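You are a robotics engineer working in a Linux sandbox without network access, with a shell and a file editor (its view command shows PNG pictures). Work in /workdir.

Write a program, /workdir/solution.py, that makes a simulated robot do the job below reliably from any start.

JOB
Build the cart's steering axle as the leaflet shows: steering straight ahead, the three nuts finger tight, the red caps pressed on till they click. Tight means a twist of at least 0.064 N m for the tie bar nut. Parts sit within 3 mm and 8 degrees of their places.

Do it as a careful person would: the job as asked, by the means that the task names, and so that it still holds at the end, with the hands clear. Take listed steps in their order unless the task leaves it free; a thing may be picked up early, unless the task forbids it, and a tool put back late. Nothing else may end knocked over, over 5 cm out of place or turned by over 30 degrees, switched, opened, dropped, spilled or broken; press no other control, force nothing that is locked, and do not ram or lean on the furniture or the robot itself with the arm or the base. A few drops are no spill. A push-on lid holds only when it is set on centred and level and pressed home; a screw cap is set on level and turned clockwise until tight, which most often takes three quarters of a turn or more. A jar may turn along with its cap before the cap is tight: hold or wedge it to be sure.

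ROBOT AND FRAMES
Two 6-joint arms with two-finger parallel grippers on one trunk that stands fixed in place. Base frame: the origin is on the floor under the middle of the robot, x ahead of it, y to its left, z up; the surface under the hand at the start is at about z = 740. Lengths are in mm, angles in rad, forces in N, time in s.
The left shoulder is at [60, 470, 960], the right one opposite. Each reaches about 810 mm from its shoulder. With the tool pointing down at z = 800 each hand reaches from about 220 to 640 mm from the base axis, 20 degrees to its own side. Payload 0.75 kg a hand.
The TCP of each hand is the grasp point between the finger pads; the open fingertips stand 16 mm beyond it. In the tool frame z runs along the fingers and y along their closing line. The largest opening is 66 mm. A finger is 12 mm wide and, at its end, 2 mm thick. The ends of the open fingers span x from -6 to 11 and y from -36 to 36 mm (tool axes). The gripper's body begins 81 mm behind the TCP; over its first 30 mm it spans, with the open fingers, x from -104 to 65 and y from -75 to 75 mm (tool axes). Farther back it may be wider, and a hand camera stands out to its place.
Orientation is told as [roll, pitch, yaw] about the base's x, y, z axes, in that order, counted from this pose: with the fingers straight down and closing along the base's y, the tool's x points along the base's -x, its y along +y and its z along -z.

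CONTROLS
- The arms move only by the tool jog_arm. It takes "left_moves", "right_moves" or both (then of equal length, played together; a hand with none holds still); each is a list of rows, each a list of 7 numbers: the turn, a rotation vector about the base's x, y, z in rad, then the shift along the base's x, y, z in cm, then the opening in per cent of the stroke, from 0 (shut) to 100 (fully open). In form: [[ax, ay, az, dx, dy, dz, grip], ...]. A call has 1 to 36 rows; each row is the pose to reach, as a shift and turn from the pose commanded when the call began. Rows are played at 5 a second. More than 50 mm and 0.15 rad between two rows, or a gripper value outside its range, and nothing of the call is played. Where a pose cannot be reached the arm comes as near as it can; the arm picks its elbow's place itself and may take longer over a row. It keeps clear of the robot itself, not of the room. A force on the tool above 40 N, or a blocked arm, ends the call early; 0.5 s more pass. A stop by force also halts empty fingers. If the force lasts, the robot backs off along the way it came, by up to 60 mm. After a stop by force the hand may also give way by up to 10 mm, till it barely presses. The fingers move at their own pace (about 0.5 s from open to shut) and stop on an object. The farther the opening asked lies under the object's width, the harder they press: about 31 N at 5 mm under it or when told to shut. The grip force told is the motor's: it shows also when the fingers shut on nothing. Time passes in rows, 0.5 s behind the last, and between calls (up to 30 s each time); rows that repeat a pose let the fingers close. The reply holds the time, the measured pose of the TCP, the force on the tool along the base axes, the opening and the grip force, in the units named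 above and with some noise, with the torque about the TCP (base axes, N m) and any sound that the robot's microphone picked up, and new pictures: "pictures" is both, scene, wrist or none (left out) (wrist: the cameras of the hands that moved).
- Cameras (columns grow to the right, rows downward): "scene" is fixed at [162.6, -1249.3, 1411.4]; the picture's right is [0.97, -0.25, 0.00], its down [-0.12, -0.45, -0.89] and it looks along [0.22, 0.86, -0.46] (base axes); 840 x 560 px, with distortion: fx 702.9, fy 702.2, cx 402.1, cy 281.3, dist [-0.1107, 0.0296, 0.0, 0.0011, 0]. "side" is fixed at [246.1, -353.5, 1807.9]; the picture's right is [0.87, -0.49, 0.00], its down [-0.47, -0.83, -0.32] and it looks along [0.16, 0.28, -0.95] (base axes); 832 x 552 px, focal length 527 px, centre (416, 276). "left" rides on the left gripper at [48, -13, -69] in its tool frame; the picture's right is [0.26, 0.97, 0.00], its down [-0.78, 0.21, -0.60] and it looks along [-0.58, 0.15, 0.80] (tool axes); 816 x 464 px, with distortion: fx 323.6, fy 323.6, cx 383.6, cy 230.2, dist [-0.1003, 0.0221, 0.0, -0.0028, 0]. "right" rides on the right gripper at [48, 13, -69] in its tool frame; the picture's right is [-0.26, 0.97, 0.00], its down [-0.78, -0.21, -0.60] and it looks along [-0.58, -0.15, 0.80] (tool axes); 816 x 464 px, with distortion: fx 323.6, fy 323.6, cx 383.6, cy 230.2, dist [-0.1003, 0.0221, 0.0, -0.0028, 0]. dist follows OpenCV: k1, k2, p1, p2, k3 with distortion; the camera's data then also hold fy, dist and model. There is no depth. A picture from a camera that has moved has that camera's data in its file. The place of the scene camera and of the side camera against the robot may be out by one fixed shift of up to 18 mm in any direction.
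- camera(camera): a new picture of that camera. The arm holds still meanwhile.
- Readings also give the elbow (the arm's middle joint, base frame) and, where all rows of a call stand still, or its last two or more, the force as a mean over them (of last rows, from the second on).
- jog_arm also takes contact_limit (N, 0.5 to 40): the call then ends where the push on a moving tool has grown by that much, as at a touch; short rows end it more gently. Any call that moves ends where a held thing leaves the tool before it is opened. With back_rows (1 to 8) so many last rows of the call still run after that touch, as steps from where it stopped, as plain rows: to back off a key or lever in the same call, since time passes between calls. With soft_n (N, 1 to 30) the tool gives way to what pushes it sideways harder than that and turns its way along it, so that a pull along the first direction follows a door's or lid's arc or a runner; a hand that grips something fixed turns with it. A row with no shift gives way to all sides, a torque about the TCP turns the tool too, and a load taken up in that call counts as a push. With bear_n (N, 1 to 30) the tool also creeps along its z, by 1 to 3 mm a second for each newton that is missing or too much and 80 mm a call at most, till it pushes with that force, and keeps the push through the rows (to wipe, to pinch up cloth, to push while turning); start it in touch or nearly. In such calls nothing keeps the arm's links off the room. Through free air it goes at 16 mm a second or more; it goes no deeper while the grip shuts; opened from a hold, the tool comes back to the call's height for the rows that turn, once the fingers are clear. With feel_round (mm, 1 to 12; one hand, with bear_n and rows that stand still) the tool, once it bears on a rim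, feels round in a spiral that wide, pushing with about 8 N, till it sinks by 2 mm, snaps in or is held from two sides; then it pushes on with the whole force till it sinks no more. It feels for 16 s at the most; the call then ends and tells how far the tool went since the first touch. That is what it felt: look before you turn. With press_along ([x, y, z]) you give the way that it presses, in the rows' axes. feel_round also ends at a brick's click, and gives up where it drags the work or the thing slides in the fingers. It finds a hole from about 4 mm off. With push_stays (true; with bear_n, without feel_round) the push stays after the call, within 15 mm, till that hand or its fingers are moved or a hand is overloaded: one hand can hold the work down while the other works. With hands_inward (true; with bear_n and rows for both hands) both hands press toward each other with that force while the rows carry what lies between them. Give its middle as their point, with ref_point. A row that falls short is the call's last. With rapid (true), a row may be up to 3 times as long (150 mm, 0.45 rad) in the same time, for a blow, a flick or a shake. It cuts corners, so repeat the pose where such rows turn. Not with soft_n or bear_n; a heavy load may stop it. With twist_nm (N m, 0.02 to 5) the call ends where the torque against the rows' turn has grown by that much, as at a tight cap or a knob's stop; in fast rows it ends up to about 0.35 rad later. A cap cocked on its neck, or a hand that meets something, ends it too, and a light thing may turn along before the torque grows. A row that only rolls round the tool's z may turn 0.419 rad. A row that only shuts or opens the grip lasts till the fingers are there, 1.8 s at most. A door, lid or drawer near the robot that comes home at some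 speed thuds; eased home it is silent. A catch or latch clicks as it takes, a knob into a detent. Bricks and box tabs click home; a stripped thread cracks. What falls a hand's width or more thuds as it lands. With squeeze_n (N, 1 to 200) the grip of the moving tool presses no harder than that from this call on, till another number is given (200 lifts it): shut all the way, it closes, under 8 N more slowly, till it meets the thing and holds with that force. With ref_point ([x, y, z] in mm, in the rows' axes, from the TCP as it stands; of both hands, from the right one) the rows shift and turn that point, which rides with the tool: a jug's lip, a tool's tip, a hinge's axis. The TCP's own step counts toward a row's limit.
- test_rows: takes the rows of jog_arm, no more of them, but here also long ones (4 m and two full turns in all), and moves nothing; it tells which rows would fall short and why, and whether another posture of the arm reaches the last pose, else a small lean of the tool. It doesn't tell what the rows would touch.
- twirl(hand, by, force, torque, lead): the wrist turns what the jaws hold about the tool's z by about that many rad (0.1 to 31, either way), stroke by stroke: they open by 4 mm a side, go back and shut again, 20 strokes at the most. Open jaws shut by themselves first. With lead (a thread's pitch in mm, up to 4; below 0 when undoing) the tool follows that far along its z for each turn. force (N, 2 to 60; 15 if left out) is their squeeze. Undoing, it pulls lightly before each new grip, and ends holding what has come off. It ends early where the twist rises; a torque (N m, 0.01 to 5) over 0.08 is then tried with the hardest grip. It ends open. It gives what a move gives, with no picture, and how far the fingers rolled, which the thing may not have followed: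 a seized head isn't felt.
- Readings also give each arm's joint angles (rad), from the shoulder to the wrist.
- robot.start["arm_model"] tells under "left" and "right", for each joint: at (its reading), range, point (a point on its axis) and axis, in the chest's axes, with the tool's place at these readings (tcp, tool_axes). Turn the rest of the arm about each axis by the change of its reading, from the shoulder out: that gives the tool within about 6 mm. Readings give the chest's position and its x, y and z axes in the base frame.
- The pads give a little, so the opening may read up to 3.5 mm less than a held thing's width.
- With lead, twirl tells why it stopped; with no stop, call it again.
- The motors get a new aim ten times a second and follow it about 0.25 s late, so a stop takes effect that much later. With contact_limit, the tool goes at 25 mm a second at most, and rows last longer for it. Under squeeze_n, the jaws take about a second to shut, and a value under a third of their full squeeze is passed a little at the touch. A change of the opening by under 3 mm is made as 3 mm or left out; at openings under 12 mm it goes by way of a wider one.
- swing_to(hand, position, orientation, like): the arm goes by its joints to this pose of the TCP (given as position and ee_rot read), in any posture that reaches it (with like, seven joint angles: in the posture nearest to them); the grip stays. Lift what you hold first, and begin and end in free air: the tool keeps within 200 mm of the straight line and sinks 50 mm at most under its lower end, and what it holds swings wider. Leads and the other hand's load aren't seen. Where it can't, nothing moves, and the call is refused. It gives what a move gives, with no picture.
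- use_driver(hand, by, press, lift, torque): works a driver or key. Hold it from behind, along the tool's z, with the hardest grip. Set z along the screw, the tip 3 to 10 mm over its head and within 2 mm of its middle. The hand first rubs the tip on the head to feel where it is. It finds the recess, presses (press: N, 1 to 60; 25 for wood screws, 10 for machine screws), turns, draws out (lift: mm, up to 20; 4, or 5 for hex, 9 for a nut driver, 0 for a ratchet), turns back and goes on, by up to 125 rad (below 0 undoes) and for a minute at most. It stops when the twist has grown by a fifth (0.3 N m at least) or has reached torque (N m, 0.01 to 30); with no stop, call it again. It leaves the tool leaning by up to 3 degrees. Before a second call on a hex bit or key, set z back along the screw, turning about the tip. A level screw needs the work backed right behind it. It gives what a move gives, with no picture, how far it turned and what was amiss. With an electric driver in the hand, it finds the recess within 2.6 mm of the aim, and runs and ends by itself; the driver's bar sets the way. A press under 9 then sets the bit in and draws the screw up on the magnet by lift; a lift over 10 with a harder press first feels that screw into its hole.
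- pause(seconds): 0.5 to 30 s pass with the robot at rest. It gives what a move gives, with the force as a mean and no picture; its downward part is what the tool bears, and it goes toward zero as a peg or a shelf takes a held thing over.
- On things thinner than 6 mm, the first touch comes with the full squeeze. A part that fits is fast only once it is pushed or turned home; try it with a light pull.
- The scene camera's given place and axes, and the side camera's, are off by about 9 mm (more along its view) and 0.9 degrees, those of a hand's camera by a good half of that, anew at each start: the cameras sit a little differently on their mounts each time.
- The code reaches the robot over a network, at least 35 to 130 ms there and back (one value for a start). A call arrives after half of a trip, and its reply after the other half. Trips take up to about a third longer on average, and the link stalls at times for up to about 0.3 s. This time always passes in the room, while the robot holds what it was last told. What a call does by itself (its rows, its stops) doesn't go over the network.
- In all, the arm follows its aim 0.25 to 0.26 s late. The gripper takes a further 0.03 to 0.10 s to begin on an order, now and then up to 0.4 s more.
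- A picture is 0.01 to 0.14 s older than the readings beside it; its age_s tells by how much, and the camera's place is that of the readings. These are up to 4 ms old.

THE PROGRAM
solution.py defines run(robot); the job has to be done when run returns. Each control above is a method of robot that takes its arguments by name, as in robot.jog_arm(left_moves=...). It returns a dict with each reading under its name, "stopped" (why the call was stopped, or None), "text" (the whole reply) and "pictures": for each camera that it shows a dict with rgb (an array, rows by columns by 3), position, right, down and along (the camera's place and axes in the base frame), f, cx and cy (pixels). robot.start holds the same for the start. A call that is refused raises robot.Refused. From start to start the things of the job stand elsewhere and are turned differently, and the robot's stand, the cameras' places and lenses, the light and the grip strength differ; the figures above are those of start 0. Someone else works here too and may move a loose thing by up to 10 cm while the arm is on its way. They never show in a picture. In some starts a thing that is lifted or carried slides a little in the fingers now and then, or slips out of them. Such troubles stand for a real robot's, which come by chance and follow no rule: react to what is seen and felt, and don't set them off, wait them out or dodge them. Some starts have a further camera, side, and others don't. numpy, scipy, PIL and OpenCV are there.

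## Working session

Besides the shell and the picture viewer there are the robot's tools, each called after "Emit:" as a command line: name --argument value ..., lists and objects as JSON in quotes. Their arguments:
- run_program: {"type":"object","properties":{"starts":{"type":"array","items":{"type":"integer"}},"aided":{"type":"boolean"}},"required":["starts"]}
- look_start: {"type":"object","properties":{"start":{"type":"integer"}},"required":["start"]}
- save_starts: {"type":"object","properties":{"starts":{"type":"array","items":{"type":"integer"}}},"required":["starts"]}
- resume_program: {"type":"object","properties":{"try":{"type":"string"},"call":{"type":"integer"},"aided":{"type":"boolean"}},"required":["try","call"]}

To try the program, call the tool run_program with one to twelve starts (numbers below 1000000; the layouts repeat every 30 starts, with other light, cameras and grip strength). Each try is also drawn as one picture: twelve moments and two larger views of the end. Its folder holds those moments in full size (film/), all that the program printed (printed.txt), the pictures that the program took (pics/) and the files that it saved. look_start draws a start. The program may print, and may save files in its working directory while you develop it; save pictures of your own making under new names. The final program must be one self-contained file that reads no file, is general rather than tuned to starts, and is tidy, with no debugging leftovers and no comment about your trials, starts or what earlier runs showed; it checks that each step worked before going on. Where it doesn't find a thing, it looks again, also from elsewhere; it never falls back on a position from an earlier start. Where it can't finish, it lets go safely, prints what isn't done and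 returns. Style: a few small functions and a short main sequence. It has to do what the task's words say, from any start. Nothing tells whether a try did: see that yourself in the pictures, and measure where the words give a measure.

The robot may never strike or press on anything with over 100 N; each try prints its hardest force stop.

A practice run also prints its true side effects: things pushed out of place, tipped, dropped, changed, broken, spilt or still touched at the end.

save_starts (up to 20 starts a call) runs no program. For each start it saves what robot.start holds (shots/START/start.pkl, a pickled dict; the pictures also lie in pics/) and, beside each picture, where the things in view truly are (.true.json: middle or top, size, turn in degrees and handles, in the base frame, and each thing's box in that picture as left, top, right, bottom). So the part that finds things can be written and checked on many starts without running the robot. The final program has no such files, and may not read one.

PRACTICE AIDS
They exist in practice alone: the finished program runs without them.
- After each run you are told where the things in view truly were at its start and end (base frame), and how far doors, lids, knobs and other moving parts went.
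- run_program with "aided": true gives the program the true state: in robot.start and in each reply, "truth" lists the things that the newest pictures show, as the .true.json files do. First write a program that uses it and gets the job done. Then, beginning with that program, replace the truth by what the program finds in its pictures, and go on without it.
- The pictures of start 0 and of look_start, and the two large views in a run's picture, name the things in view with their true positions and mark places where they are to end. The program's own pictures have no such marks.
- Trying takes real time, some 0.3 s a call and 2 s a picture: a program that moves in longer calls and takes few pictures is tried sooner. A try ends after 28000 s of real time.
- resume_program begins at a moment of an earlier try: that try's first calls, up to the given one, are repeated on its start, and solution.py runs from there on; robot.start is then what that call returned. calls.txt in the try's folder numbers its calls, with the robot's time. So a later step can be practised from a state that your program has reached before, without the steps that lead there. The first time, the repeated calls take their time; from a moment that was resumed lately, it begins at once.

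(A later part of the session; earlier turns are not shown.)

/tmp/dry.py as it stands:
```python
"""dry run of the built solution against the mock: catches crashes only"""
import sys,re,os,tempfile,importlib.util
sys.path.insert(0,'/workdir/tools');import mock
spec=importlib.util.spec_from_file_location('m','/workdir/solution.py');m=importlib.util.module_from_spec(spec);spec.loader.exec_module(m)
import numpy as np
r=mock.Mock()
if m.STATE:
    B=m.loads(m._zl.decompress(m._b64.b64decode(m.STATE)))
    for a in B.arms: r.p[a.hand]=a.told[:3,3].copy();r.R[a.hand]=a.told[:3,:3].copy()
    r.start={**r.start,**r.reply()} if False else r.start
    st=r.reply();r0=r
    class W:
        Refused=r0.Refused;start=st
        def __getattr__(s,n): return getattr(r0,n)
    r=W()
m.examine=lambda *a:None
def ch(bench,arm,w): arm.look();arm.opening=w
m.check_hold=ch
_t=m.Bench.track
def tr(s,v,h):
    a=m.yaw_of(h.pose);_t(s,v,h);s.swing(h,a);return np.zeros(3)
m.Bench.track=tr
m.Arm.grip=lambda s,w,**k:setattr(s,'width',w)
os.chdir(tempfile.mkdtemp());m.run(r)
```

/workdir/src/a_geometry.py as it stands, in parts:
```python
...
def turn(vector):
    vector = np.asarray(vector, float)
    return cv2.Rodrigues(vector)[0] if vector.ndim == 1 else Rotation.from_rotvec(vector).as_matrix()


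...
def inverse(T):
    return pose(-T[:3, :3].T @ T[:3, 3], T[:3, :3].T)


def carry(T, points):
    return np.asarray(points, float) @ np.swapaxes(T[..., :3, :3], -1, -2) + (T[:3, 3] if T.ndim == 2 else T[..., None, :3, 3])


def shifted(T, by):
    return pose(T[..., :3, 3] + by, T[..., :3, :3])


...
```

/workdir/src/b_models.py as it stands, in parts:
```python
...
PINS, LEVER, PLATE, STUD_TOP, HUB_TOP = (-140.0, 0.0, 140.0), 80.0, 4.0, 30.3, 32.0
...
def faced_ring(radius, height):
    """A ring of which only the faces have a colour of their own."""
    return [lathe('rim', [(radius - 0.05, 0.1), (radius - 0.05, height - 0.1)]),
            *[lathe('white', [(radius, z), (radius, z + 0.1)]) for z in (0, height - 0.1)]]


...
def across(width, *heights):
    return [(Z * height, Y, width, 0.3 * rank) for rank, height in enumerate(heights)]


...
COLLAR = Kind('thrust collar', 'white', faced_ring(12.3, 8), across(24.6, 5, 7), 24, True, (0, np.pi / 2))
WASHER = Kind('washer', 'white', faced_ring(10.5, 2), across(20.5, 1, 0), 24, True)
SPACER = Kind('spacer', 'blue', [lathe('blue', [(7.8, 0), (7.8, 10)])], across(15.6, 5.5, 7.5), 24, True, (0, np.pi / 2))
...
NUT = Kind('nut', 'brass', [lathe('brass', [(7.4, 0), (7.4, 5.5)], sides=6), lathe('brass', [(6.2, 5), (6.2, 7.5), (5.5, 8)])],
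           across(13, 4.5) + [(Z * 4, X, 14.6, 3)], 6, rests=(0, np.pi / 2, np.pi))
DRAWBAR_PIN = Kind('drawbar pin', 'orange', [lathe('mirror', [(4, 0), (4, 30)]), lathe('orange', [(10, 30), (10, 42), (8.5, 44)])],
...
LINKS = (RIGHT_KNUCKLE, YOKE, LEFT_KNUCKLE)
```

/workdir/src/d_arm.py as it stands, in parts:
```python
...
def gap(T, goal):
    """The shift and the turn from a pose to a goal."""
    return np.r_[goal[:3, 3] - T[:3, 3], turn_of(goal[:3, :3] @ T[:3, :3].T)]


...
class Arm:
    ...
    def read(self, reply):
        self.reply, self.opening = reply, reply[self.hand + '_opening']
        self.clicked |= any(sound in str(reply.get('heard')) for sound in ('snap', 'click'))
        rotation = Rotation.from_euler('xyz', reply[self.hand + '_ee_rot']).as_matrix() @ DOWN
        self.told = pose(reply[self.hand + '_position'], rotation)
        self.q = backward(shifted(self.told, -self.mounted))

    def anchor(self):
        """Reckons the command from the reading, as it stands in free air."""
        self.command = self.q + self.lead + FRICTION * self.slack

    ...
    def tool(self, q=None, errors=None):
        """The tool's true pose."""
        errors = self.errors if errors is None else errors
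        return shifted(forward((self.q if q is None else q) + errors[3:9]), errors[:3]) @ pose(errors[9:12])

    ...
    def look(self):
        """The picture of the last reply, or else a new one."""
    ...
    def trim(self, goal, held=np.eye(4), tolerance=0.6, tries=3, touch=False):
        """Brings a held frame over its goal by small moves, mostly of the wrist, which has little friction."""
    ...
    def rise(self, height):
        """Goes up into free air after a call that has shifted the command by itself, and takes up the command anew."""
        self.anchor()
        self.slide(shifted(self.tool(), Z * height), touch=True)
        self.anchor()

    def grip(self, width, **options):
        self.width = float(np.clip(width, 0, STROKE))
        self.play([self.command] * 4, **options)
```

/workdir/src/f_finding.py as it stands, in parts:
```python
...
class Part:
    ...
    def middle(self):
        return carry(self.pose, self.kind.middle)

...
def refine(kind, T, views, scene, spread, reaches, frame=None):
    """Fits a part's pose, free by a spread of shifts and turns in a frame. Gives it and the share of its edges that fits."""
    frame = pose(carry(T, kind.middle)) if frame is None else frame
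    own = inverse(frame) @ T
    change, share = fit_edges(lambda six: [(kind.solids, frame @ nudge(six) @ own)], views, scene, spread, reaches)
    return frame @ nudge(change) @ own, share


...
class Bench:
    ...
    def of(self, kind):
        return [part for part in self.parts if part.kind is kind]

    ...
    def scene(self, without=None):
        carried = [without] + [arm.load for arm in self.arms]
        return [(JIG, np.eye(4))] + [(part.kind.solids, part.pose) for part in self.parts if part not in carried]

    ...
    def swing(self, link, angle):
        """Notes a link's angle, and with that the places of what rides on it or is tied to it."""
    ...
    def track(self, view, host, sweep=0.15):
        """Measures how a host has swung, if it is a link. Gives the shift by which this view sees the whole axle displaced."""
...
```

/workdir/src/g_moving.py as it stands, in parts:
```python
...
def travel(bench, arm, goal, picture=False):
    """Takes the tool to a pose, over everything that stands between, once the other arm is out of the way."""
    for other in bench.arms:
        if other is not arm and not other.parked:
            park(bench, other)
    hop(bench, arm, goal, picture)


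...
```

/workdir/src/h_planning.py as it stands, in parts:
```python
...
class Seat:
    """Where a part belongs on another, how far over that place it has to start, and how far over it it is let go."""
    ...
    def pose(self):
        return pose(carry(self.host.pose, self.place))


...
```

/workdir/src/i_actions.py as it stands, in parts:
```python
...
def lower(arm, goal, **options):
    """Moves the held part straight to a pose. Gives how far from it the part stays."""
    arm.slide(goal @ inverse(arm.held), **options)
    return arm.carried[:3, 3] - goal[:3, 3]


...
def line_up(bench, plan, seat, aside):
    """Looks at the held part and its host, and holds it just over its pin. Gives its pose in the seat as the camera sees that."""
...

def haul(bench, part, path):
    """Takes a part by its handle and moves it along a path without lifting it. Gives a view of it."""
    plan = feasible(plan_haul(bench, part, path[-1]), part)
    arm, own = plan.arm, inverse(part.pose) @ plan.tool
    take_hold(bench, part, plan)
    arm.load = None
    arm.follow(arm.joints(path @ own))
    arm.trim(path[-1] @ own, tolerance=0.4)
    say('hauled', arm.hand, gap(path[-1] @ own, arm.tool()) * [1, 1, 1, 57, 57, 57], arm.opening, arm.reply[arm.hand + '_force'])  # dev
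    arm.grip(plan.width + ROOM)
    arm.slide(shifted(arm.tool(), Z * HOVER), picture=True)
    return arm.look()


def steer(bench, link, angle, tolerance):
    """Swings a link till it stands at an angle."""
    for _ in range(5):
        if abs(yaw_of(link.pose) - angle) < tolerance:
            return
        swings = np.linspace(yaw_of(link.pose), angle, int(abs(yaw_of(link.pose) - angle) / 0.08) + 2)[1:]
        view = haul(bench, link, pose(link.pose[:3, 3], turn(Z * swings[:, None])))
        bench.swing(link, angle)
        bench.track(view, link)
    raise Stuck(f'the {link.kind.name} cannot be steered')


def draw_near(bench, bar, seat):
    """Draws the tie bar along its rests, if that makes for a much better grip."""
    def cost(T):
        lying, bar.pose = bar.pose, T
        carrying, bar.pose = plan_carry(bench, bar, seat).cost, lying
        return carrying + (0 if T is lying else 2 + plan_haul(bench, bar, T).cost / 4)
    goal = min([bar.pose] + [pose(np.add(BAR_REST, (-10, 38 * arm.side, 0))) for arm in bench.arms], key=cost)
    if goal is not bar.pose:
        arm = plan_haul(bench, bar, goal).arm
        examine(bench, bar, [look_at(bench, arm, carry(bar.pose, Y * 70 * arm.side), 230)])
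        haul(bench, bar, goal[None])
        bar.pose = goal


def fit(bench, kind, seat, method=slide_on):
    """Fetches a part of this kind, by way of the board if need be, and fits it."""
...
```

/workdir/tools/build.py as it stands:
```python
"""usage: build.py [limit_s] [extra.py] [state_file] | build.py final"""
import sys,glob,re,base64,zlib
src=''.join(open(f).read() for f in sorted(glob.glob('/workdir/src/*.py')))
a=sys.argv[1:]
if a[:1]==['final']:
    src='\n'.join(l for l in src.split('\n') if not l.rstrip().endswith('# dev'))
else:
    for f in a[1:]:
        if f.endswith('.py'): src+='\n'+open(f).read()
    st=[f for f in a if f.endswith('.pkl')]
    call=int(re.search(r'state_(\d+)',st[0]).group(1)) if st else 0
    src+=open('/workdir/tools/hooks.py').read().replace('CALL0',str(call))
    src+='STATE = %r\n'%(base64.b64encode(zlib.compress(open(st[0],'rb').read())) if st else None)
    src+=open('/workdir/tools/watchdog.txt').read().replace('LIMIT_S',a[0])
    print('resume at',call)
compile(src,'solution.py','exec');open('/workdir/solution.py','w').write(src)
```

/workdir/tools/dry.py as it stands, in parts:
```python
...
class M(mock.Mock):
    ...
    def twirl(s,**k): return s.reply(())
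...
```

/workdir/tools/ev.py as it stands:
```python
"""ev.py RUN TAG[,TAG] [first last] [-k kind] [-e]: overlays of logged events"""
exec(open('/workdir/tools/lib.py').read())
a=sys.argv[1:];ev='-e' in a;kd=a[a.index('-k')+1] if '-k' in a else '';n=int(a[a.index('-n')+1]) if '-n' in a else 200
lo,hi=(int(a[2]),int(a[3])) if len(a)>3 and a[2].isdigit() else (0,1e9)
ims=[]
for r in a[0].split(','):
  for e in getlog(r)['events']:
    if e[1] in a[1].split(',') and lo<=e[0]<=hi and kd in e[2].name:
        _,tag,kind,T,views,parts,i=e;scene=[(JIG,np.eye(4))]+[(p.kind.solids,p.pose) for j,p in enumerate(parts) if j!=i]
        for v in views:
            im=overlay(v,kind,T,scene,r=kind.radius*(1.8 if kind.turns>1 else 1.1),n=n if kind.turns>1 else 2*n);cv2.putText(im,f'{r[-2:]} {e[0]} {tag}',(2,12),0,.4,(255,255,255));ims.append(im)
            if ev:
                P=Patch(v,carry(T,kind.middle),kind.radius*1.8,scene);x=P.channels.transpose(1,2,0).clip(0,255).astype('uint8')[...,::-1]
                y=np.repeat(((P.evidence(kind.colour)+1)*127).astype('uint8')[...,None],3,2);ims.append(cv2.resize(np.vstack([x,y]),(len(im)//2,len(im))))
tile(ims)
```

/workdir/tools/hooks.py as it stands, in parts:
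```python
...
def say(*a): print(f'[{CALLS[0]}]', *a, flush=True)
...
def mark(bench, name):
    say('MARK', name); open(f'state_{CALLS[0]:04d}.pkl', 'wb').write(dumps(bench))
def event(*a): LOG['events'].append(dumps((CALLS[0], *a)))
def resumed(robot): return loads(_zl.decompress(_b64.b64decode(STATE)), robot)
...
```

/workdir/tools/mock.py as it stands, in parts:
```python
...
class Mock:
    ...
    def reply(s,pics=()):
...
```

```bash
cd /workdir && cut -c1-220 runs/017_start0/printed.txt | head -36; python3 tools/ev.py 017 held,seat,examine -n 200
```

```text
[385] MARK tie bar
[386] examine tie bar 0.59 [152.89   0.62  16.07] moved [0.18 0.41 0.34] tilt 0
[390] at grasp [ 1.38  0.13  1.41  0.12 -0.34 -0.21]
[391] gripped [ 1.19  0.23  0.32  0.01 -0.32 -0.04] 21.6 of 21.0
[395] hauled right [ 1.1  -5.23  0.4  -0.5   0.15  0.15] 21.4 [-4.4, -1.0, -1.7]
[400] examine tie bar 0.59 [145.85 -45.02  16.16] moved [ 2.85 -6.82  0.16] tilt 0
[400] plan right 2.8 True [80.   -0.81 46.7 ] tilt 17
[403] at grasp [ 0.76  1.02  1.64  0.03  0.03 -0.01]
[405] gripped [ 0.27  0.71  1.13 -0.02  0.14  0.02] 33.4 of 34.5
[406] in hand 0.88 33.4 [ 1.4  -0.42 -0.07] [-0.05  0.63 -0.12]
[408] in hand 0.87 33.4 [ 0.58 -0.46 -0.01] [-0.13  0.07 -0.09]
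[408] track yoke 0.51 [-0.56  0.68  0.12] -0.5
[412] lined up [0. 0.] [ 1.16 -0.06 21.26 -0.26 -0.24 -0.05]
[413] threading [ 0.95  1.06  8.61 -0.18  0.09 -0.03] rise 16.3 [-3.5, -2.8, -1.3]
[414] down 0 [0.89 3.14 0.82 0.17 0.13 0.14] [-3.2, -2.0, 0.4]
[417] track yoke 0.54 [0.13 0.35 0.16] 1.9
[417] seat tie bar 0.44 0.87 [0.18 0.38 0.89]
[417] MARK washer
[419] examine washer 0.79 [ -42.06 -283.58    9.78] moved [0.95 0.93 1.33] tilt 0
[419] plan right 0.3 True [  79.96 -137.38   54.7 ] tilt 8
[422] at grasp [ 1.18  0.44 -0.83  0.25  0.09 -0.18]
[423] gripped [ 1.69  0.27 -0.72  0.21 -0.06 -0.16] 19.2 of 20.5
[424] in hand 0.65 19.2 [0.91 0.02 0.09] [-0.01  0.2   0.01]
[426] in hand 0.6 19.2 [-0.63  0.   -0.02] [0.01 0.07 0.01]
[426] track right knuckle 0.57 [-0.03  0.49 -0.05] 1.8
[430] lined up [0. 0.] [ 0.28  0.72 16.09 -0.2  -0.14  0.01]
[431] threading [1.27 2.37 6.42 0.13 0.   0.12] rise 12.3 [-1.8, -1.0, 1.5]
[434] track right knuckle 0.54 [-0.28  0.52 -0.24] 2.6
[434] seat washer 0.71 0.0 [0. 0. 0.]
[434] MARK washer
[436] examine washer 0.88 [ -43.11 -335.91    8.18] moved [-0.18  0.18 -0.74] tilt 0
[436] plan right 1.3 True [79.92  3.63 54.7 ] tilt 15
[439] at grasp [ 0.53 -0.37 -1.65  0.12 -0.14 -0.14]
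[441] gripped [ 0.18 -0.17 -0.94 -0.17 -0.01 -0.09] 18.6 of 20.5
[442] in hand 0.76 18.6 [-0.8  -0.11  0.02] [-0.01  0.43 -0.01]
[445] in hand 0.0 18.6 [-0. -0.  0.] [-0.  0.  0.]
```

View /workdir/v/a.png

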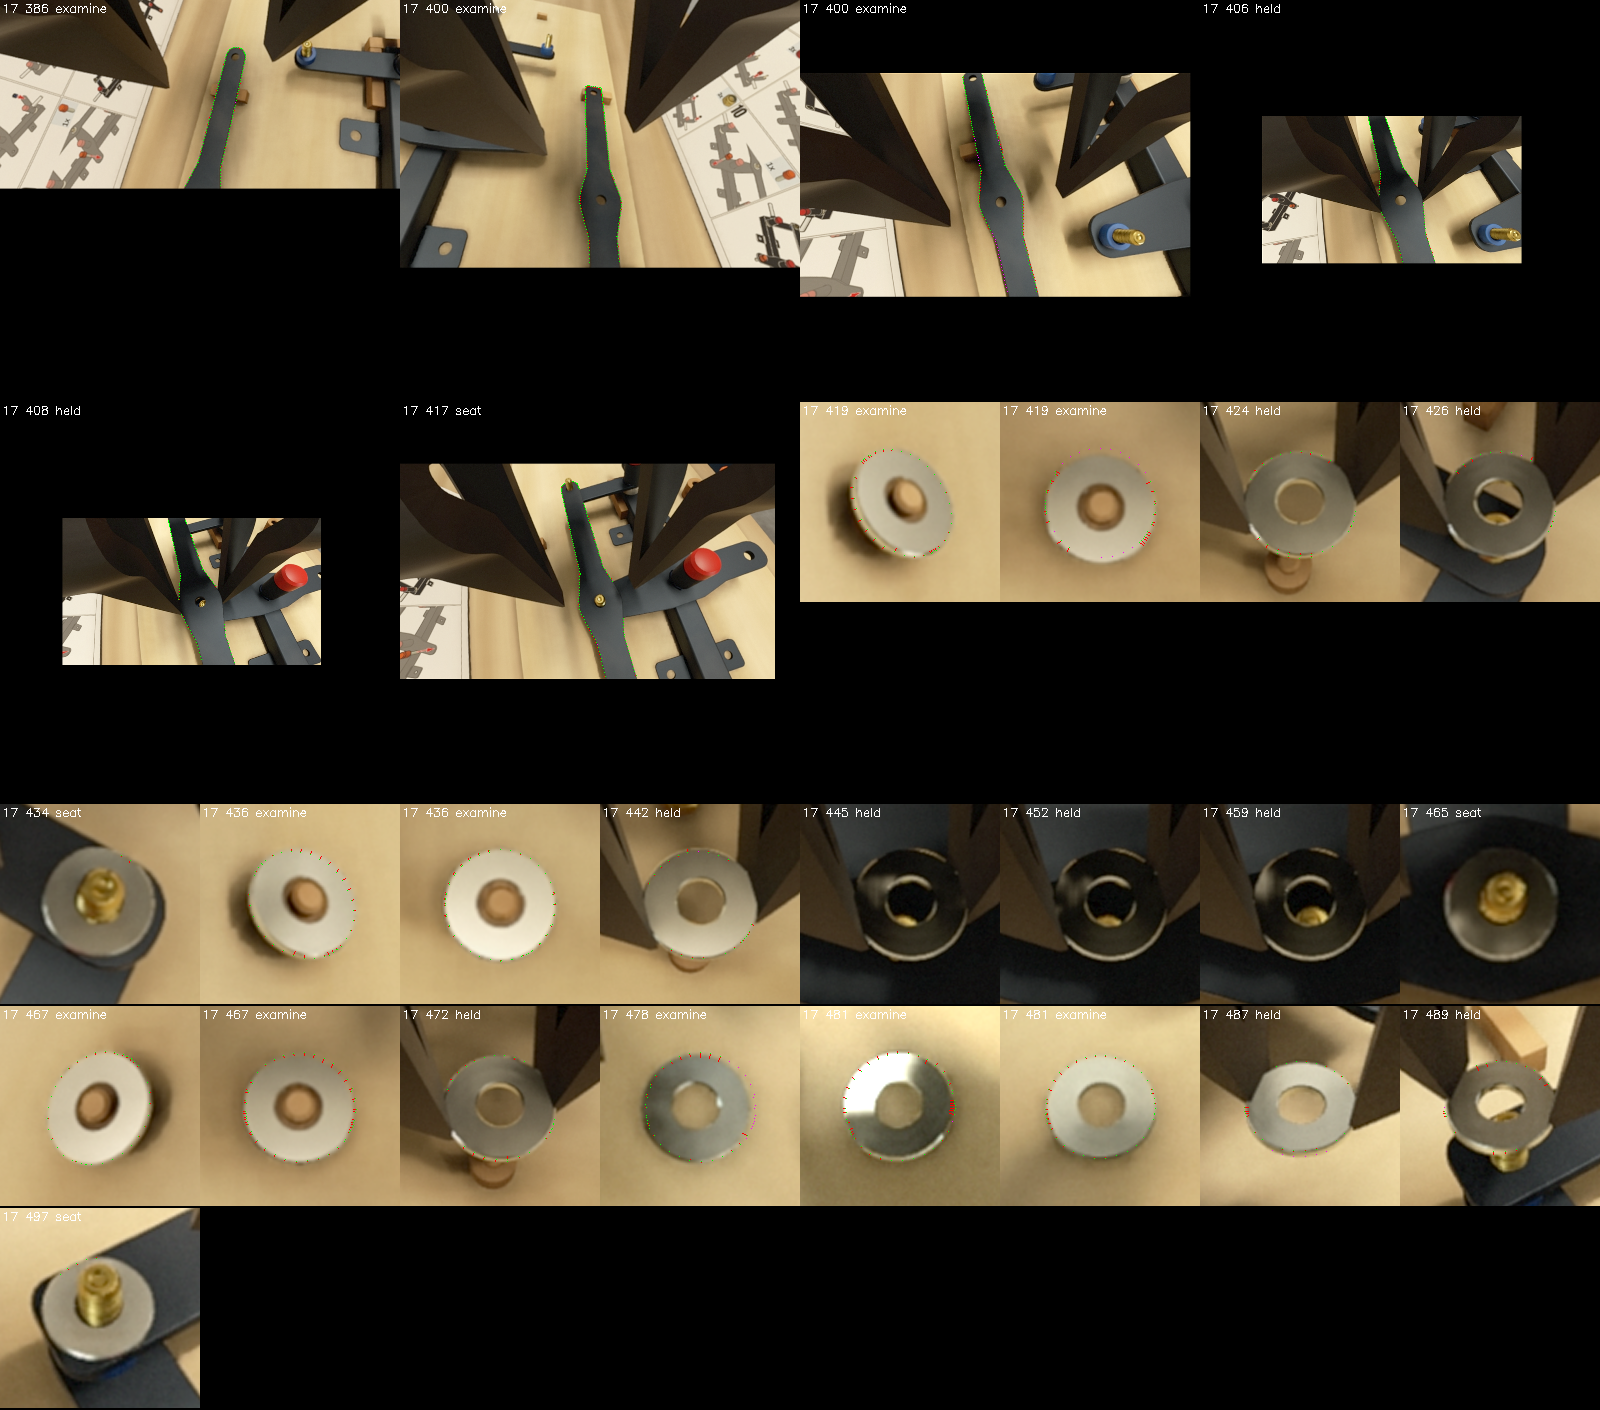

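```bash
cd /workdir
python3 - <<'E'
p='src/b_models.py';s=open(p).read()
s=s.replace("faced_ring(10.5, 2), across(20.5, 1, 0)","faced_ring(10.1, 2), across(20, 1, 0)")
s=s.replace("across(13, 4.5) + [(Z * 4, X, 14.6, 3)], 6,","[((-2.6, 0, 4.3), Y, 13, 0), ((0, 2.6, 4), X, 14.6, 3)], 6,")
open(p,'w').write(s)
p='src/d_arm.py';s=open(p).read()
s=s.replace('''    def grip(self''','''    def twirl(self, by, **options):
        self.read(self.robot.twirl(hand=self.hand, by=by, **options))
        self.width = self.opening
        self.anchor()

    def grip(self''')
open(p,'w').write(s)
p='src/i_actions.py';s=open(p).read()
s=s.replace("def haul(bench, part, path):","def haul(bench, part, path, tolerance):").replace("arm.trim(path[-1] @ own, tolerance=0.4)","arm.trim(path[-1] @ own, tolerance=tolerance)")
s=s.replace("turn(Z * swings[:, None])))\n        bench.swing(link, angle)","turn(Z * swings[:, None])), 0.4)\n        bench.swing(link, angle)").replace("haul(bench, bar, goal[None])","haul(bench, bar, goal[None], 12)").replace("38 * arm.side","40 * arm.side")
open(p,'w').write(s)
E
cat > tools/x3.py <<'E'
def nut_test(bench, plan, seat):
    arm, part = plan.arm, plan.arm.load
    def tell(t): say(t, gap(goal, arm.carried)[:3], 'q5', round(arm.q[5], 2), arm.reply[arm.hand + '_force'], arm.reply[arm.hand + '_torque'], arm.opening, 't', arm.reply['time_s'])
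    travel(bench, arm, shifted(plan.goal, Z * (seat.rise + 20)) @ inverse(arm.held))
    goal = line_up(bench, plan, seat, np.zeros(3))
    say('held', arm.held[:3, 3])
    for h in (1, 3, 5):
        lower(arm, shifted(goal, Z * (seat.rise - h)), touch=True); tell(f'nut -{h}')
    upright = arm.tool()[:3, :3]
    for i, by in enumerate((3.2, 6.3, 20, 31, 31)):
        arm.twirl(by, force=15, torque=0.12, lead=1.25)
        print(arm.reply['text'].split('chest axes')[-1].split('\n', 1)[-1])
        say('twirled', by, carry(arm.tool(), (0, 0, 13)) - seat.pose[:3, 3], 'q5', round(arm.q[5], 2), arm.reply[arm.hand + '_force'], arm.opening, 't', arm.reply['time_s'])
        arm.load = None
        view = arm.look()
        part.pose, part.seat = shifted(seat.pose, Z * 5), None
        shift = bench.track(view, seat.host)
        poses = np.array([pose(seat.pose[:3, 3] + shift + Z * z, turn(Z * a)) for z in np.arange(-1, 12, 1.) for a in np.arange(6) * 0.175])
        fits = [refine(NUT, T, [view], bench.scene(part), [.3, .3, 1, 0, 0, .1], (3, 2)) for T in poses[::3]]
        T, share = max(fits, key=lambda f: f[1])
        say('nut at', T[:3, 3] - shift - seat.pose[:3, 3], round(share, 2))
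        event('seat', NUT, T, [view], bench.parts, bench.parts.index(part))
        if 'stop' in arm.reply['text'].replace('stops so far', ''): say('TEXT has stop')
        miss = seat.pose[:3, 3] + shift - carry(arm.tool(), (0, 0, 13))
        arm.trim(shifted(arm.tool(), miss * (1, 1, 0)), tolerance=1.0)
    part.pose, part.seat = seat.pose, seat
    arm.rise(40)

def run(robot):
    bench = resumed(robot)
    links = [bench.of(k)[0] for k in LINKS]
    say([(p.middle.round(), round(p.tilt, 2)) for p in bench.of(NUT)])
    for link in (links[0], links[2], links[1]):
        fit(bench, NUT, Seat(link, (LEVER, 0, 20), STUD_TOP - 20), nut_test)
    mark(bench, 'end')
E
python3 tools/build.py 1200 tools/x3.py runs/017_start0/state_0497.pkl && time python3 tools/dry.py 2>&1 | grep -v track | head -70
```

```text
resume at 497
[497] [(array([   6., -322.,    4.]), np.float64(0.0)), (array([ -18., -492.,   -8.]), np.float64(0.0)), (array([  18., -504.,   -8.]), np.float64(0.0))]
[497] MARK nut
[500] plan right 0.3 True [  79.96 -137.33   52.7 ] tilt 0
[503] at grasp [-0.  0. -0.  0.  0.  0.]
[504] gripped [-0.  0. -0.  0.  0.  0.] 0.0 of 13.0
[508] lined up [0. 0.] [-0.   0.  13.8  0.   0.  -0. ]
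[508] held [ 0.8  0.  17.3]
[509] nut -1 [-0.   0.   9.3] q5 -0.41 [0.7, -0.2, -0.4] [-0.01, -0.02, 0.01] 0.0 t 0.0
[510] nut -3 [-0.   0.   7.3] q5 -0.41 [0.7, -0.2, -0.4] [-0.01, -0.02, 0.01] 0.0 t 0.0
[511] nut -5 [-0.   0.   5.3] q5 -0.41 [0.7, -0.2, -0.4] [-0.01, -0.02, 0.01] 0.0 t 0.0
: [[1.0, 0.0, 0.0], [0.0, 1.0, 0.0], [0.0, 0.0, 1.0]]
[512] twirled 3.2 [0.4  0.69 9.6 ] q5 -0.41 [0.7, -0.2, -0.4] 0.0 t 0.0
[513] nut at [-0.02 -0.01  1.87] 0.49
: [[1.0, 0.0, 0.0], [0.0, 1.0, 0.0], [0.0, 0.0, 1.0]]
[514] twirled 6.3 [0.4  0.69 9.6 ] q5 -0.41 [0.7, -0.2, -0.4] 0.0 t 0.0
[515] nut at [-0.02 -0.01  1.87] 0.49
: [[1.0, 0.0, 0.0], [0.0, 1.0, 0.0], [0.0, 0.0, 1.0]]
[516] twirled 20 [0.4  0.69 9.6 ] q5 -0.41 [0.7, -0.2, -0.4] 0.0 t 0.0
[517] nut at [-0.02 -0.01  1.87] 0.49
: [[1.0, 0.0, 0.0], [0.0, 1.0, 0.0], [0.0, 0.0, 1.0]]
[518] twirled 31 [0.4  0.69 9.6 ] q5 -0.41 [0.7, -0.2, -0.4] 0.0 t 0.0
[519] nut at [-0.02 -0.01  1.87] 0.49
: [[1.0, 0.0, 0.0], [0.0, 1.0, 0.0], [0.0, 0.0, 1.0]]
[520] twirled 31 [0.4  0.69 9.6 ] q5 -0.41 [0.7, -0.2, -0.4] 0.0 t 0.0
[521] nut at [-0.02 -0.01  1.87] 0.49
[522] MARK nut
[524] plan right 3.3 False [-72.  40.  -0.] tilt 7
[527] at grasp [-0.08  0.02 -0.04  0.    0.01  0.  ]
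[528] gripped [-0.08  0.02 -0.04  0.    0.01  0.  ] 0.0 of 13.0
[532] set down [ 0. -0. -1. -0. -0. -0.]
[538] plan left 1.0 True [ 79.96 142.67  52.7 ] tilt 0
[541] at grasp [ 0.  0.  0.  0.  0. -0.]
[542] gripped [ 0.  0.  0.  0.  0. -0.] 0.0 of 13.0
[546] lined up [0. 0.] [ 0.02  0.03 13.8   0.01 -0.01 -0.  ]
[546] held [ 0.8 -0.  17.3]
[547] nut -1 [0.02 0.03 9.3 ] q5 1.4 [-0.8, -0.1, -0.3] [0.02, -0.02, -0.04] 0.0 t 0.0
[548] nut -3 [0.02 0.03 7.3 ] q5 1.4 [-0.8, -0.1, -0.3] [0.02, -0.02, -0.04] 0.0 t 0.0
[549] nut -5 [0.02 0.03 5.3 ] q5 1.4 [-0.8, -0.1, -0.3] [0.02, -0.02, -0.04] 0.0 t 0.0
: [[1.0, 0.0, 0.0], [0.0, 1.0, 0.0], [0.0, 0.0, 1.0]]
[550] twirled 3.2 [-0.38 -0.67  9.6 ] q5 1.4 [-0.8, -0.1, -0.3] 0.0 t 0.0
[551] nut at [ 0.  0. -1.] 0.0
: [[1.0, 0.0, 0.0], [0.0, 1.0, 0.0], [0.0, 0.0, 1.0]]
[552] twirled 6.3 [-0.38 -0.67  9.6 ] q5 1.4 [-0.8, -0.1, -0.3] 0.0 t 0.0
[553] nut at [ 0.  0. -1.] 0.0
: [[1.0, 0.0, 0.0], [0.0, 1.0, 0.0], [0.0, 0.0, 1.0]]
[554] twirled 20 [-0.38 -0.67  9.6 ] q5 1.4 [-0.8, -0.1, -0.3] 0.0 t 0.0
[555] nut at [ 0.  0. -1.] 0.0
: [[1.0, 0.0, 0.0], [0.0, 1.0, 0.0], [0.0, 0.0, 1.0]]
[556] twirled 31 [-0.38 -0.67  9.6 ] q5 1.4 [-0.8, -0.1, -0.3] 0.0 t 0.0
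[557] nut at [ 0.  0. -1.] 0.0
: [[1.0, 0.0, 0.0], [0.0, 1.0, 0.0], [0.0, 0.0, 1.0]]
[558] twirled 31 [-0.38 -0.67  9.6 ] q5 1.4 [-0.8, -0.1, -0.3] 0.0 t 0.0
[559] nut at [ 0.  0. -1.] 0.0
[560] MARK nut
[563] plan right 21.9 True [79.96  2.67 52.7 ] tilt 15
[566] at grasp [-0.  0.  0. -0. -0.  0.]
[567] gripped [-0.  0.  0. -0. -0.  0.] 0.0 of 13.0
[571] lined up [0. 0.] [ 0.   0.  13.8 -0.  -0.   0. ]
[571] held [-0.22  0.   16.48]
[572] nut -1 [0.  0.  9.3] q5 -2.19 [0.7, -0.2, -0.4] [-0.01, -0.02, 0.01] 0.0 t 0.0
[573] nut -3 [0.  0.  7.3] q5 -2.19 [0.7, -0.2, -0.4] [-0.01, -0.02, 0.01] 0.0 t 0.0
[574] nut -5 [0.  0.  5.3] q5 -2.19 [0.7, -0.2, -0.4] [-0.01, -0.02, 0.01] 0.0 t 0.0
: [[1.0, 0.0, 0.0], [0.0, 1.0, 0.0], [0.0, 0.0, 1.0]]
[575] twirled 3.2 [-0.68  0.    8.72] q5 -2.19 [0.7, -0.2, -0.4] 0.0 t 0.0
[576] nut at [ 0.    0.01 -0.  ] 0.17
: [[1.0, 0.0, 0.0], [0.0, 1.0, 0.0], [0.0, 0.0, 1.0]]
[577] twirled 6.3 [-0.68  0.    8.72] q5 -2.19 [0.7, -0.2, -0.4] 0.0 t 0.0
[578] nut at [ 0.    0.01 -0.  ] 0.17
: [[1.0, 0.0, 0.0], [0.0, 1.0, 0.0], [0.0, 0.0, 1.0]]
[579] twirled 20 [-0.68  0.    8.72] q5 -2.19 [0.7, -0.2, -0.4] 0.0 t 0.0
real	0m14.527s
user	0m17.603s
sys	0m0.342s
```

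```bash
cd /workdir && python3 - <<'E'
p='tools/x3.py';s=open(p).read()
s=s.replace("        miss = seat.pose","        if carry(arm.tool(), (0, 0, 13))[2] - seat.pose[2, 3] < 1.5: break\n        miss = seat.pose")
open(p,'w').write(s)
E
python3 tools/build.py 1200 tools/x3.py runs/017_start0/state_0497.pkl
```

```text
resume at 497
```

Emit:
resume_program --try "017_start0" --call 497

```text
start 0: the program ran to its end; ended at 1293 s after 65 calls; force stops 0; side effects: none; picture: runs/018_start0/film.png
truly, at the start (base frame, mm): left steering knuckle middle [553.0, 240.0, 768.0], turned 54.0 degrees; right steering knuckle middle [601.0, -301.0, 768.0], turned 23.0 degrees; steering yoke middle [551.0, -456.0, 768.0], turned 80.0 degrees; steering tie bar middle [581.0, -50.0, 768.0], turned -90.0 degrees; thrust collar middle [397.0, 170.0, 756.0], turned 20.0 degrees; link spacer middle [361.0, 127.0, 757.0], turned -2.0 degrees; tie bar washer middle [385.0, -282.0, 762.0], turned -90.0 degrees; thrust collar middle [304.0, 253.0, 756.0], turned 137.0 degrees; link spacer middle [392.0, 262.0, 757.0], turned 93.0 degrees; tie bar washer middle [385.0, -334.0, 762.0], turned -90.0 degrees; thrust collar middle [315.0, 322.0, 756.0], turned -114.0 degrees; link spacer middle [433.0, 384.0, 748.0], turned 178.0 degrees; tie bar washer middle [385.0, -386.0, 762.0], turned -90.0 degrees; drawbar pin middle [286.0, -177.0, 762.0], turned -132.0 degrees; tie bar nut middle [410.0, -542.0, 744.0], turned 70.0 degrees; kingpin cap middle [527.0, 36.0, 759.0], turned -104.0 degrees
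truly, at the end (base frame, mm): left steering knuckle middle [469.0, 114.0, 800.0], turned -95.0 degrees; right steering knuckle middle [464.0, -220.0, 800.0], turned -94.0 degrees; steering yoke middle [426.0, -50.0, 801.0], turned -94.0 degrees; steering tie bar middle [508.0, -57.0, 801.0], turned -90.0 degrees; thrust collar middle [428.0, 90.0, 781.0], turned 16.0 degrees; link spacer middle [508.0, -56.0, 794.0], turned -25.0 degrees; tie bar washer middle [487.0, 66.0, 753.0], turned -77.0 degrees; link spacer middle [508.0, -196.0, 794.0], turned 23.0 degrees; tie bar washer middle [507.0, -197.0, 804.0], turned 178.0 degrees; thrust collar middle [428.0, -190.0, 781.0], turned -176.0 degrees; link spacer middle [507.0, 82.0, 794.0], turned 156.0 degrees; tie bar washer middle [508.0, -57.0, 804.0], turned 78.0 degrees; drawbar pin middle [286.0, -177.0, 762.0], turned -132.0 degrees; tie bar nut middle [508.0, -196.0, 812.0], turned -174.0 degrees; kingpin cap middle [428.0, -190.0, 825.0], turned -143.0 degrees; tie bar nut middle [508.0, 83.0, 816.0], turned -1.0 degrees
 [0.21 0.1  0.2 ] -4.7
[530] nut at [-0.02 -0.03  0.11] 0.26
[531] MARK nut
[533] examine nut 0.87 [   6.63 -321.31    4.22] moved [0.97 1.05 0.29] tilt 0
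[533] plan right 8.5 False [-72.  80.  -0.] tilt 0
[536] at grasp [ 1.46  0.41  0.31 -0.13 -0.42  0.1 ]
[537] gripped [ 1.47  0.02 -0.28 -0.24 -0.4   0.1 ] 12.2 of 13.0
[538] in hand 0.44 12.2 [1.63 0.2  0.52] [-0.02 -0.03 -0.07]
[541] set down [-1.43 -1.46 -0.03  0.3   0.05 -0.19]
[544] examine nut 0.87 [-73.25  78.24   3.98] moved [ 1.13  1.26 -0.53] tilt 0
[547] examine nut 0.83 [-72.6   78.56   3.89] moved [ 0.66  0.32 -0.09] tilt 0
[547] plan left 5.9 True [ 79.73 133.42  52.7 ] tilt 7
[550] at grasp [-0.53  0.31 -0.17  0.13 -0.1   0.03]
[551] gripped [-2.06 -0.89 -0.29 -0.03 -0.07 -0.11] 12.0 of 13.0
[552] in hand 0.48 12.0 [-0.85 -0.14  0.27] [0.   0.11 0.12]
[554] in hand 0.55 12.0 [ 0.54 -0.02  0.21] [-0.01  0.19  0.03]
[554] track left knuckle 0.57 [-0.12 -0.17 -0.07] -2.7
[558] lined up [0. 0.] [ 0.48 -0.57 14.11 -0.07  0.03  0.12]
[558] held [ 0.76 -0.17 17.86]
[559] nut -1 [0.06 0.66 7.93] q5 0.37 [2.3, -1.5, 0.7] [0.09, 0.08, -0.02] 12.0 t 1263.4
[560] nut -3 [-0.08  0.45  7.4 ] q5 0.38 [-4.0, 3.5, 1.4] [-0.05, 0.02, -0.01] 12.0 t 1264.4
[561] nut -5 [ 0.08 -0.12  6.98] q5 0.38 [-5.2, 3.1, 2.5] [-0.07, 0.02, 0.0] 12.0 t 1265.4
WATCHDOG
Traceback (most recent call last):
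  File "solution.py", line 1661, in run
    try: _inner_run(Counted(robot))
         ~~~~~~~~~~^^^^^^^^^^^^^^^^
  File "solution.py", line 1583, in run
    fit(bench, NUT, Seat(link, (LEVER, 0, 20), STUD_TOP - 20), nut_test)
    ~~~^^^^^^^^^^^^^^^^^^^^^^^^^^^^^^^^^^^^^^^^^^^^^^^^^^^^^^^^^^^^^^^^^
  File "solution.py", line 1542, in fit
    method(bench, plan, seat)
    ~~~~~~^^^^^^^^^^^^^^^^^^^
  File "solution.py", line 1559, in nut_test
    arm.twirl(by, force=15, torque=0.12, lead=1.25)
    ~~~~~~~~~^^^^^^^^^^^^^^^^^^^^^^^^^^^^^^^^^^^^^^
  File "solution.py", line 654, in twirl
    self.read(self.robot.twirl(hand=self.hand, by=by, **options))
              ~~~~~~~~~~~~~~~~^^^^^^^^^^^^^^^^^^^^^^^^^^^^^^^^^^
  File "solution.py", line 1596, in g
    o = f(**k); CALLS[0] += 1
KeyboardInterrupt
real s 1200 cpu s 12
```

```bash
cd /workdir && cut -c1-300 runs/018_start0/printed.txt | head -70; python3 tools/ev.py 018 held,seat -n 260; cat runs/018_start0/calls.txt | tail -75 | cut -c1-150
```

```text
[497] [(array([   6., -322.,    4.]), np.float64(0.0)), (array([ -18., -492.,   -8.]), np.float64(0.0)), (array([  18., -504.,   -8.]), np.float64(0.0))]
[497] MARK nut
[500] examine nut 0.8 [ -17.49 -492.45   -8.21] moved [ 0.19 -0.26  0.02] tilt 0
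[500] plan right 0.3 True [  79.96 -137.33   52.7 ] tilt 0
[503] at grasp [ 1.52 -0.48  0.76 -0.03 -0.15 -0.1 ]
[504] gripped [ 1.62 -0.58  0.55 -0.03 -0.15  0.19] 12.2 of 13.0
[505] in hand 0.47 12.2 [0.6  0.08 0.38] [-0.01 -0.08 -0.04]
[507] in hand 0.53 12.2 [-0.7  -0.04  0.01] [ 0.   -0.15 -0.  ]
[507] track right knuckle 0.52 [-0.24  0.43 -0.28] 0.5
[508] lined up [0. 0.] [-0.21 -0.09 11.9   0.07  0.12 -0.06]
[508] held [ 2.22  0.04 18.23]
[509] nut -1 [ 1.24 -0.36 11.64] q5 -0.41 [-0.2, -0.5, 1.8] [-0.02, 0.1, 0.01] 12.2 t 940.8
[510] nut -3 [0.49 0.63 8.25] q5 -0.41 [0.4, -1.2, 0.6] [0.02, 0.09, -0.04] 12.2 t 941.8
[511] nut -5 [0.99 0.33 7.65] q5 -0.41 [-1.5, -1.1, 2.9] [0.03, 0.19, 0.01] 12.2 t 942.8
[512] KEY fingers rolled 3.194
[512] KEY strokes 3
stops so far: 1, the hardest at 41 N
fingers rolled: 3.194
strokes: 3
[512] twirled 3.2 [ 1.03  1.84 11.2 ] q5 2.31 [0.5, 0.4, 0.0] 21.2 t 958.2
[513] track right knuckle 0.58 [ 0.16  0.33 -0.16] 3.7
[513] nut at [ 0.23 -0.06  5.97] 0.46
[515] KEY fingers rolled 6.301
[515] KEY strokes 3
stops so far: 1, the hardest at 41 N
fingers rolled: 6.301
strokes: 3
[515] twirled 6.3 [2.58 2.57 8.59] q5 2.33 [-3.9, -1.1, -0.2] 23.4 t 986.7
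[516] track right knuckle 0.59 [-0.06  0.41 -0.13] 2.5
[516] nut at [-0.07 -0.04  4.61] 0.48
[520] KEY fingers rolled 8.639
[520] KEY strokes 9
stops so far: 1, the hardest at 41 N
fingers rolled: 8.639
strokes: 9
[520] twirled 20 [  0.09 -10.11   2.59] q5 2.75 [2.4, 1.3, 0.5] 21.1 t 1061.9
[521] track right knuckle 0.53 [-0.09  0.16 -0.31] -6.2
[521] nut at [ 0.05 -0.15  3.24] 0.44
[525] KEY fingers rolled 6.126
[525] KEY strokes 6
stops so far: 1, the hardest at 41 N
fingers rolled: 6.126
strokes: 6
[525] twirled 31 [ 1.42 11.47  9.6 ] q5 2.53 [-0.4, 0.1, 0.0] 41.3 t 1132.7
[526] track right knuckle 0.57 [-0.    0.19 -0.03] 2.7
[526] nut at [-0.05 -0.1   1.64] 0.43
[529] CALL twirl the twist at the wrist rose to the torque asked for []
[529] KEY fingers rolled 5.585
[529] KEY strokes 8
stops so far: 1, the hardest at 41 N
fingers rolled: 5.585
strokes: 8
stopped: the twist at the wrist rose to the torque asked for
[529] twirled 31 [ -3.   -15.32  -0.05] q5 2.63 [1.9, 0.9, 2.2] 19.2 t 1205.7
[530] track right knuckle 0.51 [0.21 0.1  0.2 ] -4.7
[530] nut at [-0.02 -0.03  0.11] 0.26
[531] MARK nut
[533] examine nut 0.87 [   6.63 -321.31    4.22] moved [0.97 1.05 0.29] tilt 0
[533] plan right 8.5 False [-72.  80.  -0.] tilt 0
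[536] at grasp [ 1.46  0.41  0.31 -0.13 -0.42  0.1 ]
[537] gripped [ 1.47  0.02 -0.28 -0.24 -0.4   0.1 ] 12.2 of 13.0
[538] in hand 0.44 12.2 [1.63 0.2  0.52] [-0.02 -0.03 -0.07]
[541] set down [-1.43 -1.46 -0.03  0.3   0.05 -0.19]
[544] examine nut 0.87 [-73.25  78.24   3.98] moved [ 1.13  1.26 -0.53] tilt 0
[547] examine nut 0.83 [-72.6   78.56   3.89] moved [ 0.66  0.32 -0.09] tilt 0
[547] plan left 5.9 True [ 79.73 133.42  52.7 ] tilt 7
[550] at grasp [-0.53  0.31 -0.17  0.13 -0.1   0.03]
[551] gripped [-2.06 -0.89 -0.29 -0.03 -0.07 -0.11] 12.0 of 13.0
[552] in hand 0.48 12.0 [-0.85 -0.14  0.27] [0.   0.11 0.12]
[554] in hand 0.55 12.0 [ 0.54 -0.02  0.21] [-0.01  0.19  0.03]
488 904.4 s jog_arm
489 905.6 s jog_arm
490 907.0 s jog_arm
491 908.0 s jog_arm
492 909.0 s jog_arm
493 910.0 s jog_arm
494 911.0 s jog_arm
495 912.0 s jog_arm
496 913.6 s jog_arm
497 915.4 s jog_arm
498 919.1 s jog_arm
499 922.7 s jog_arm
500 926.6 s jog_arm
501 928.5 s jog_arm
502 929.8 s jog_arm
503 930.8 s jog_arm
504 932.4 s jog_arm
505 934.0 s jog_arm
506 936.9 s jog_arm
507 938.3 s jog_arm
508 939.8 s jog_arm
509 940.8 s jog_arm
510 941.8 s jog_arm
511 942.8 s jog_arm
512 958.2 s twirl
513 959.0 s jog_arm
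514 960.5 s jog_arm
515 986.7 s twirl
516 987.5 s jog_arm
517 989.1 s jog_arm
518 990.1 s jog_arm
519 991.1 s jog_arm
520 1061.9 s twirl
521 1062.7 s jog_arm
522 1064.3 s jog_arm
523 1065.3 s jog_arm
524 1066.3 s jog_arm
525 1132.7 s twirl
526 1133.5 s jog_arm
527 1135.1 s jog_arm
528 1136.1 s jog_arm
529 1205.7 s twirl
530 1206.5 s jog_arm
531 1208.9 s jog_arm
532 1212.1 s jog_arm
533 1215.0 s jog_arm
534 1217.2 s jog_arm
535 1218.4 s jog_arm
536 1219.5 s jog_arm
537 1221.1 s jog_arm
538 1222.9 s jog_arm
539 1226.6 s jog_arm
540 1228.2 s jog_arm
541 1229.3 s jog_arm
542 1230.3 s jog_arm
543 1232.0 s jog_arm
544 1233.8 s jog_arm
545 1239.0 s jog_arm
546 1243.0 s jog_arm
547 1246.5 s jog_arm
548 1248.7 s jog_arm
549 1249.9 s jog_arm
550 1251.1 s jog_arm
551 1252.8 s jog_arm
552 1254.6 s jog_arm
553 1256.7 s jog_arm
554 1257.9 s jog_arm
555 1259.3 s jog_arm
556 1260.4 s jog_arm
557 1261.4 s jog_arm
558 1262.4 s jog_arm
559 1263.4 s jog_arm
560 1264.4 s jog_arm
561 1265.4 s jog_arm
562 1293.3 s twirl
```

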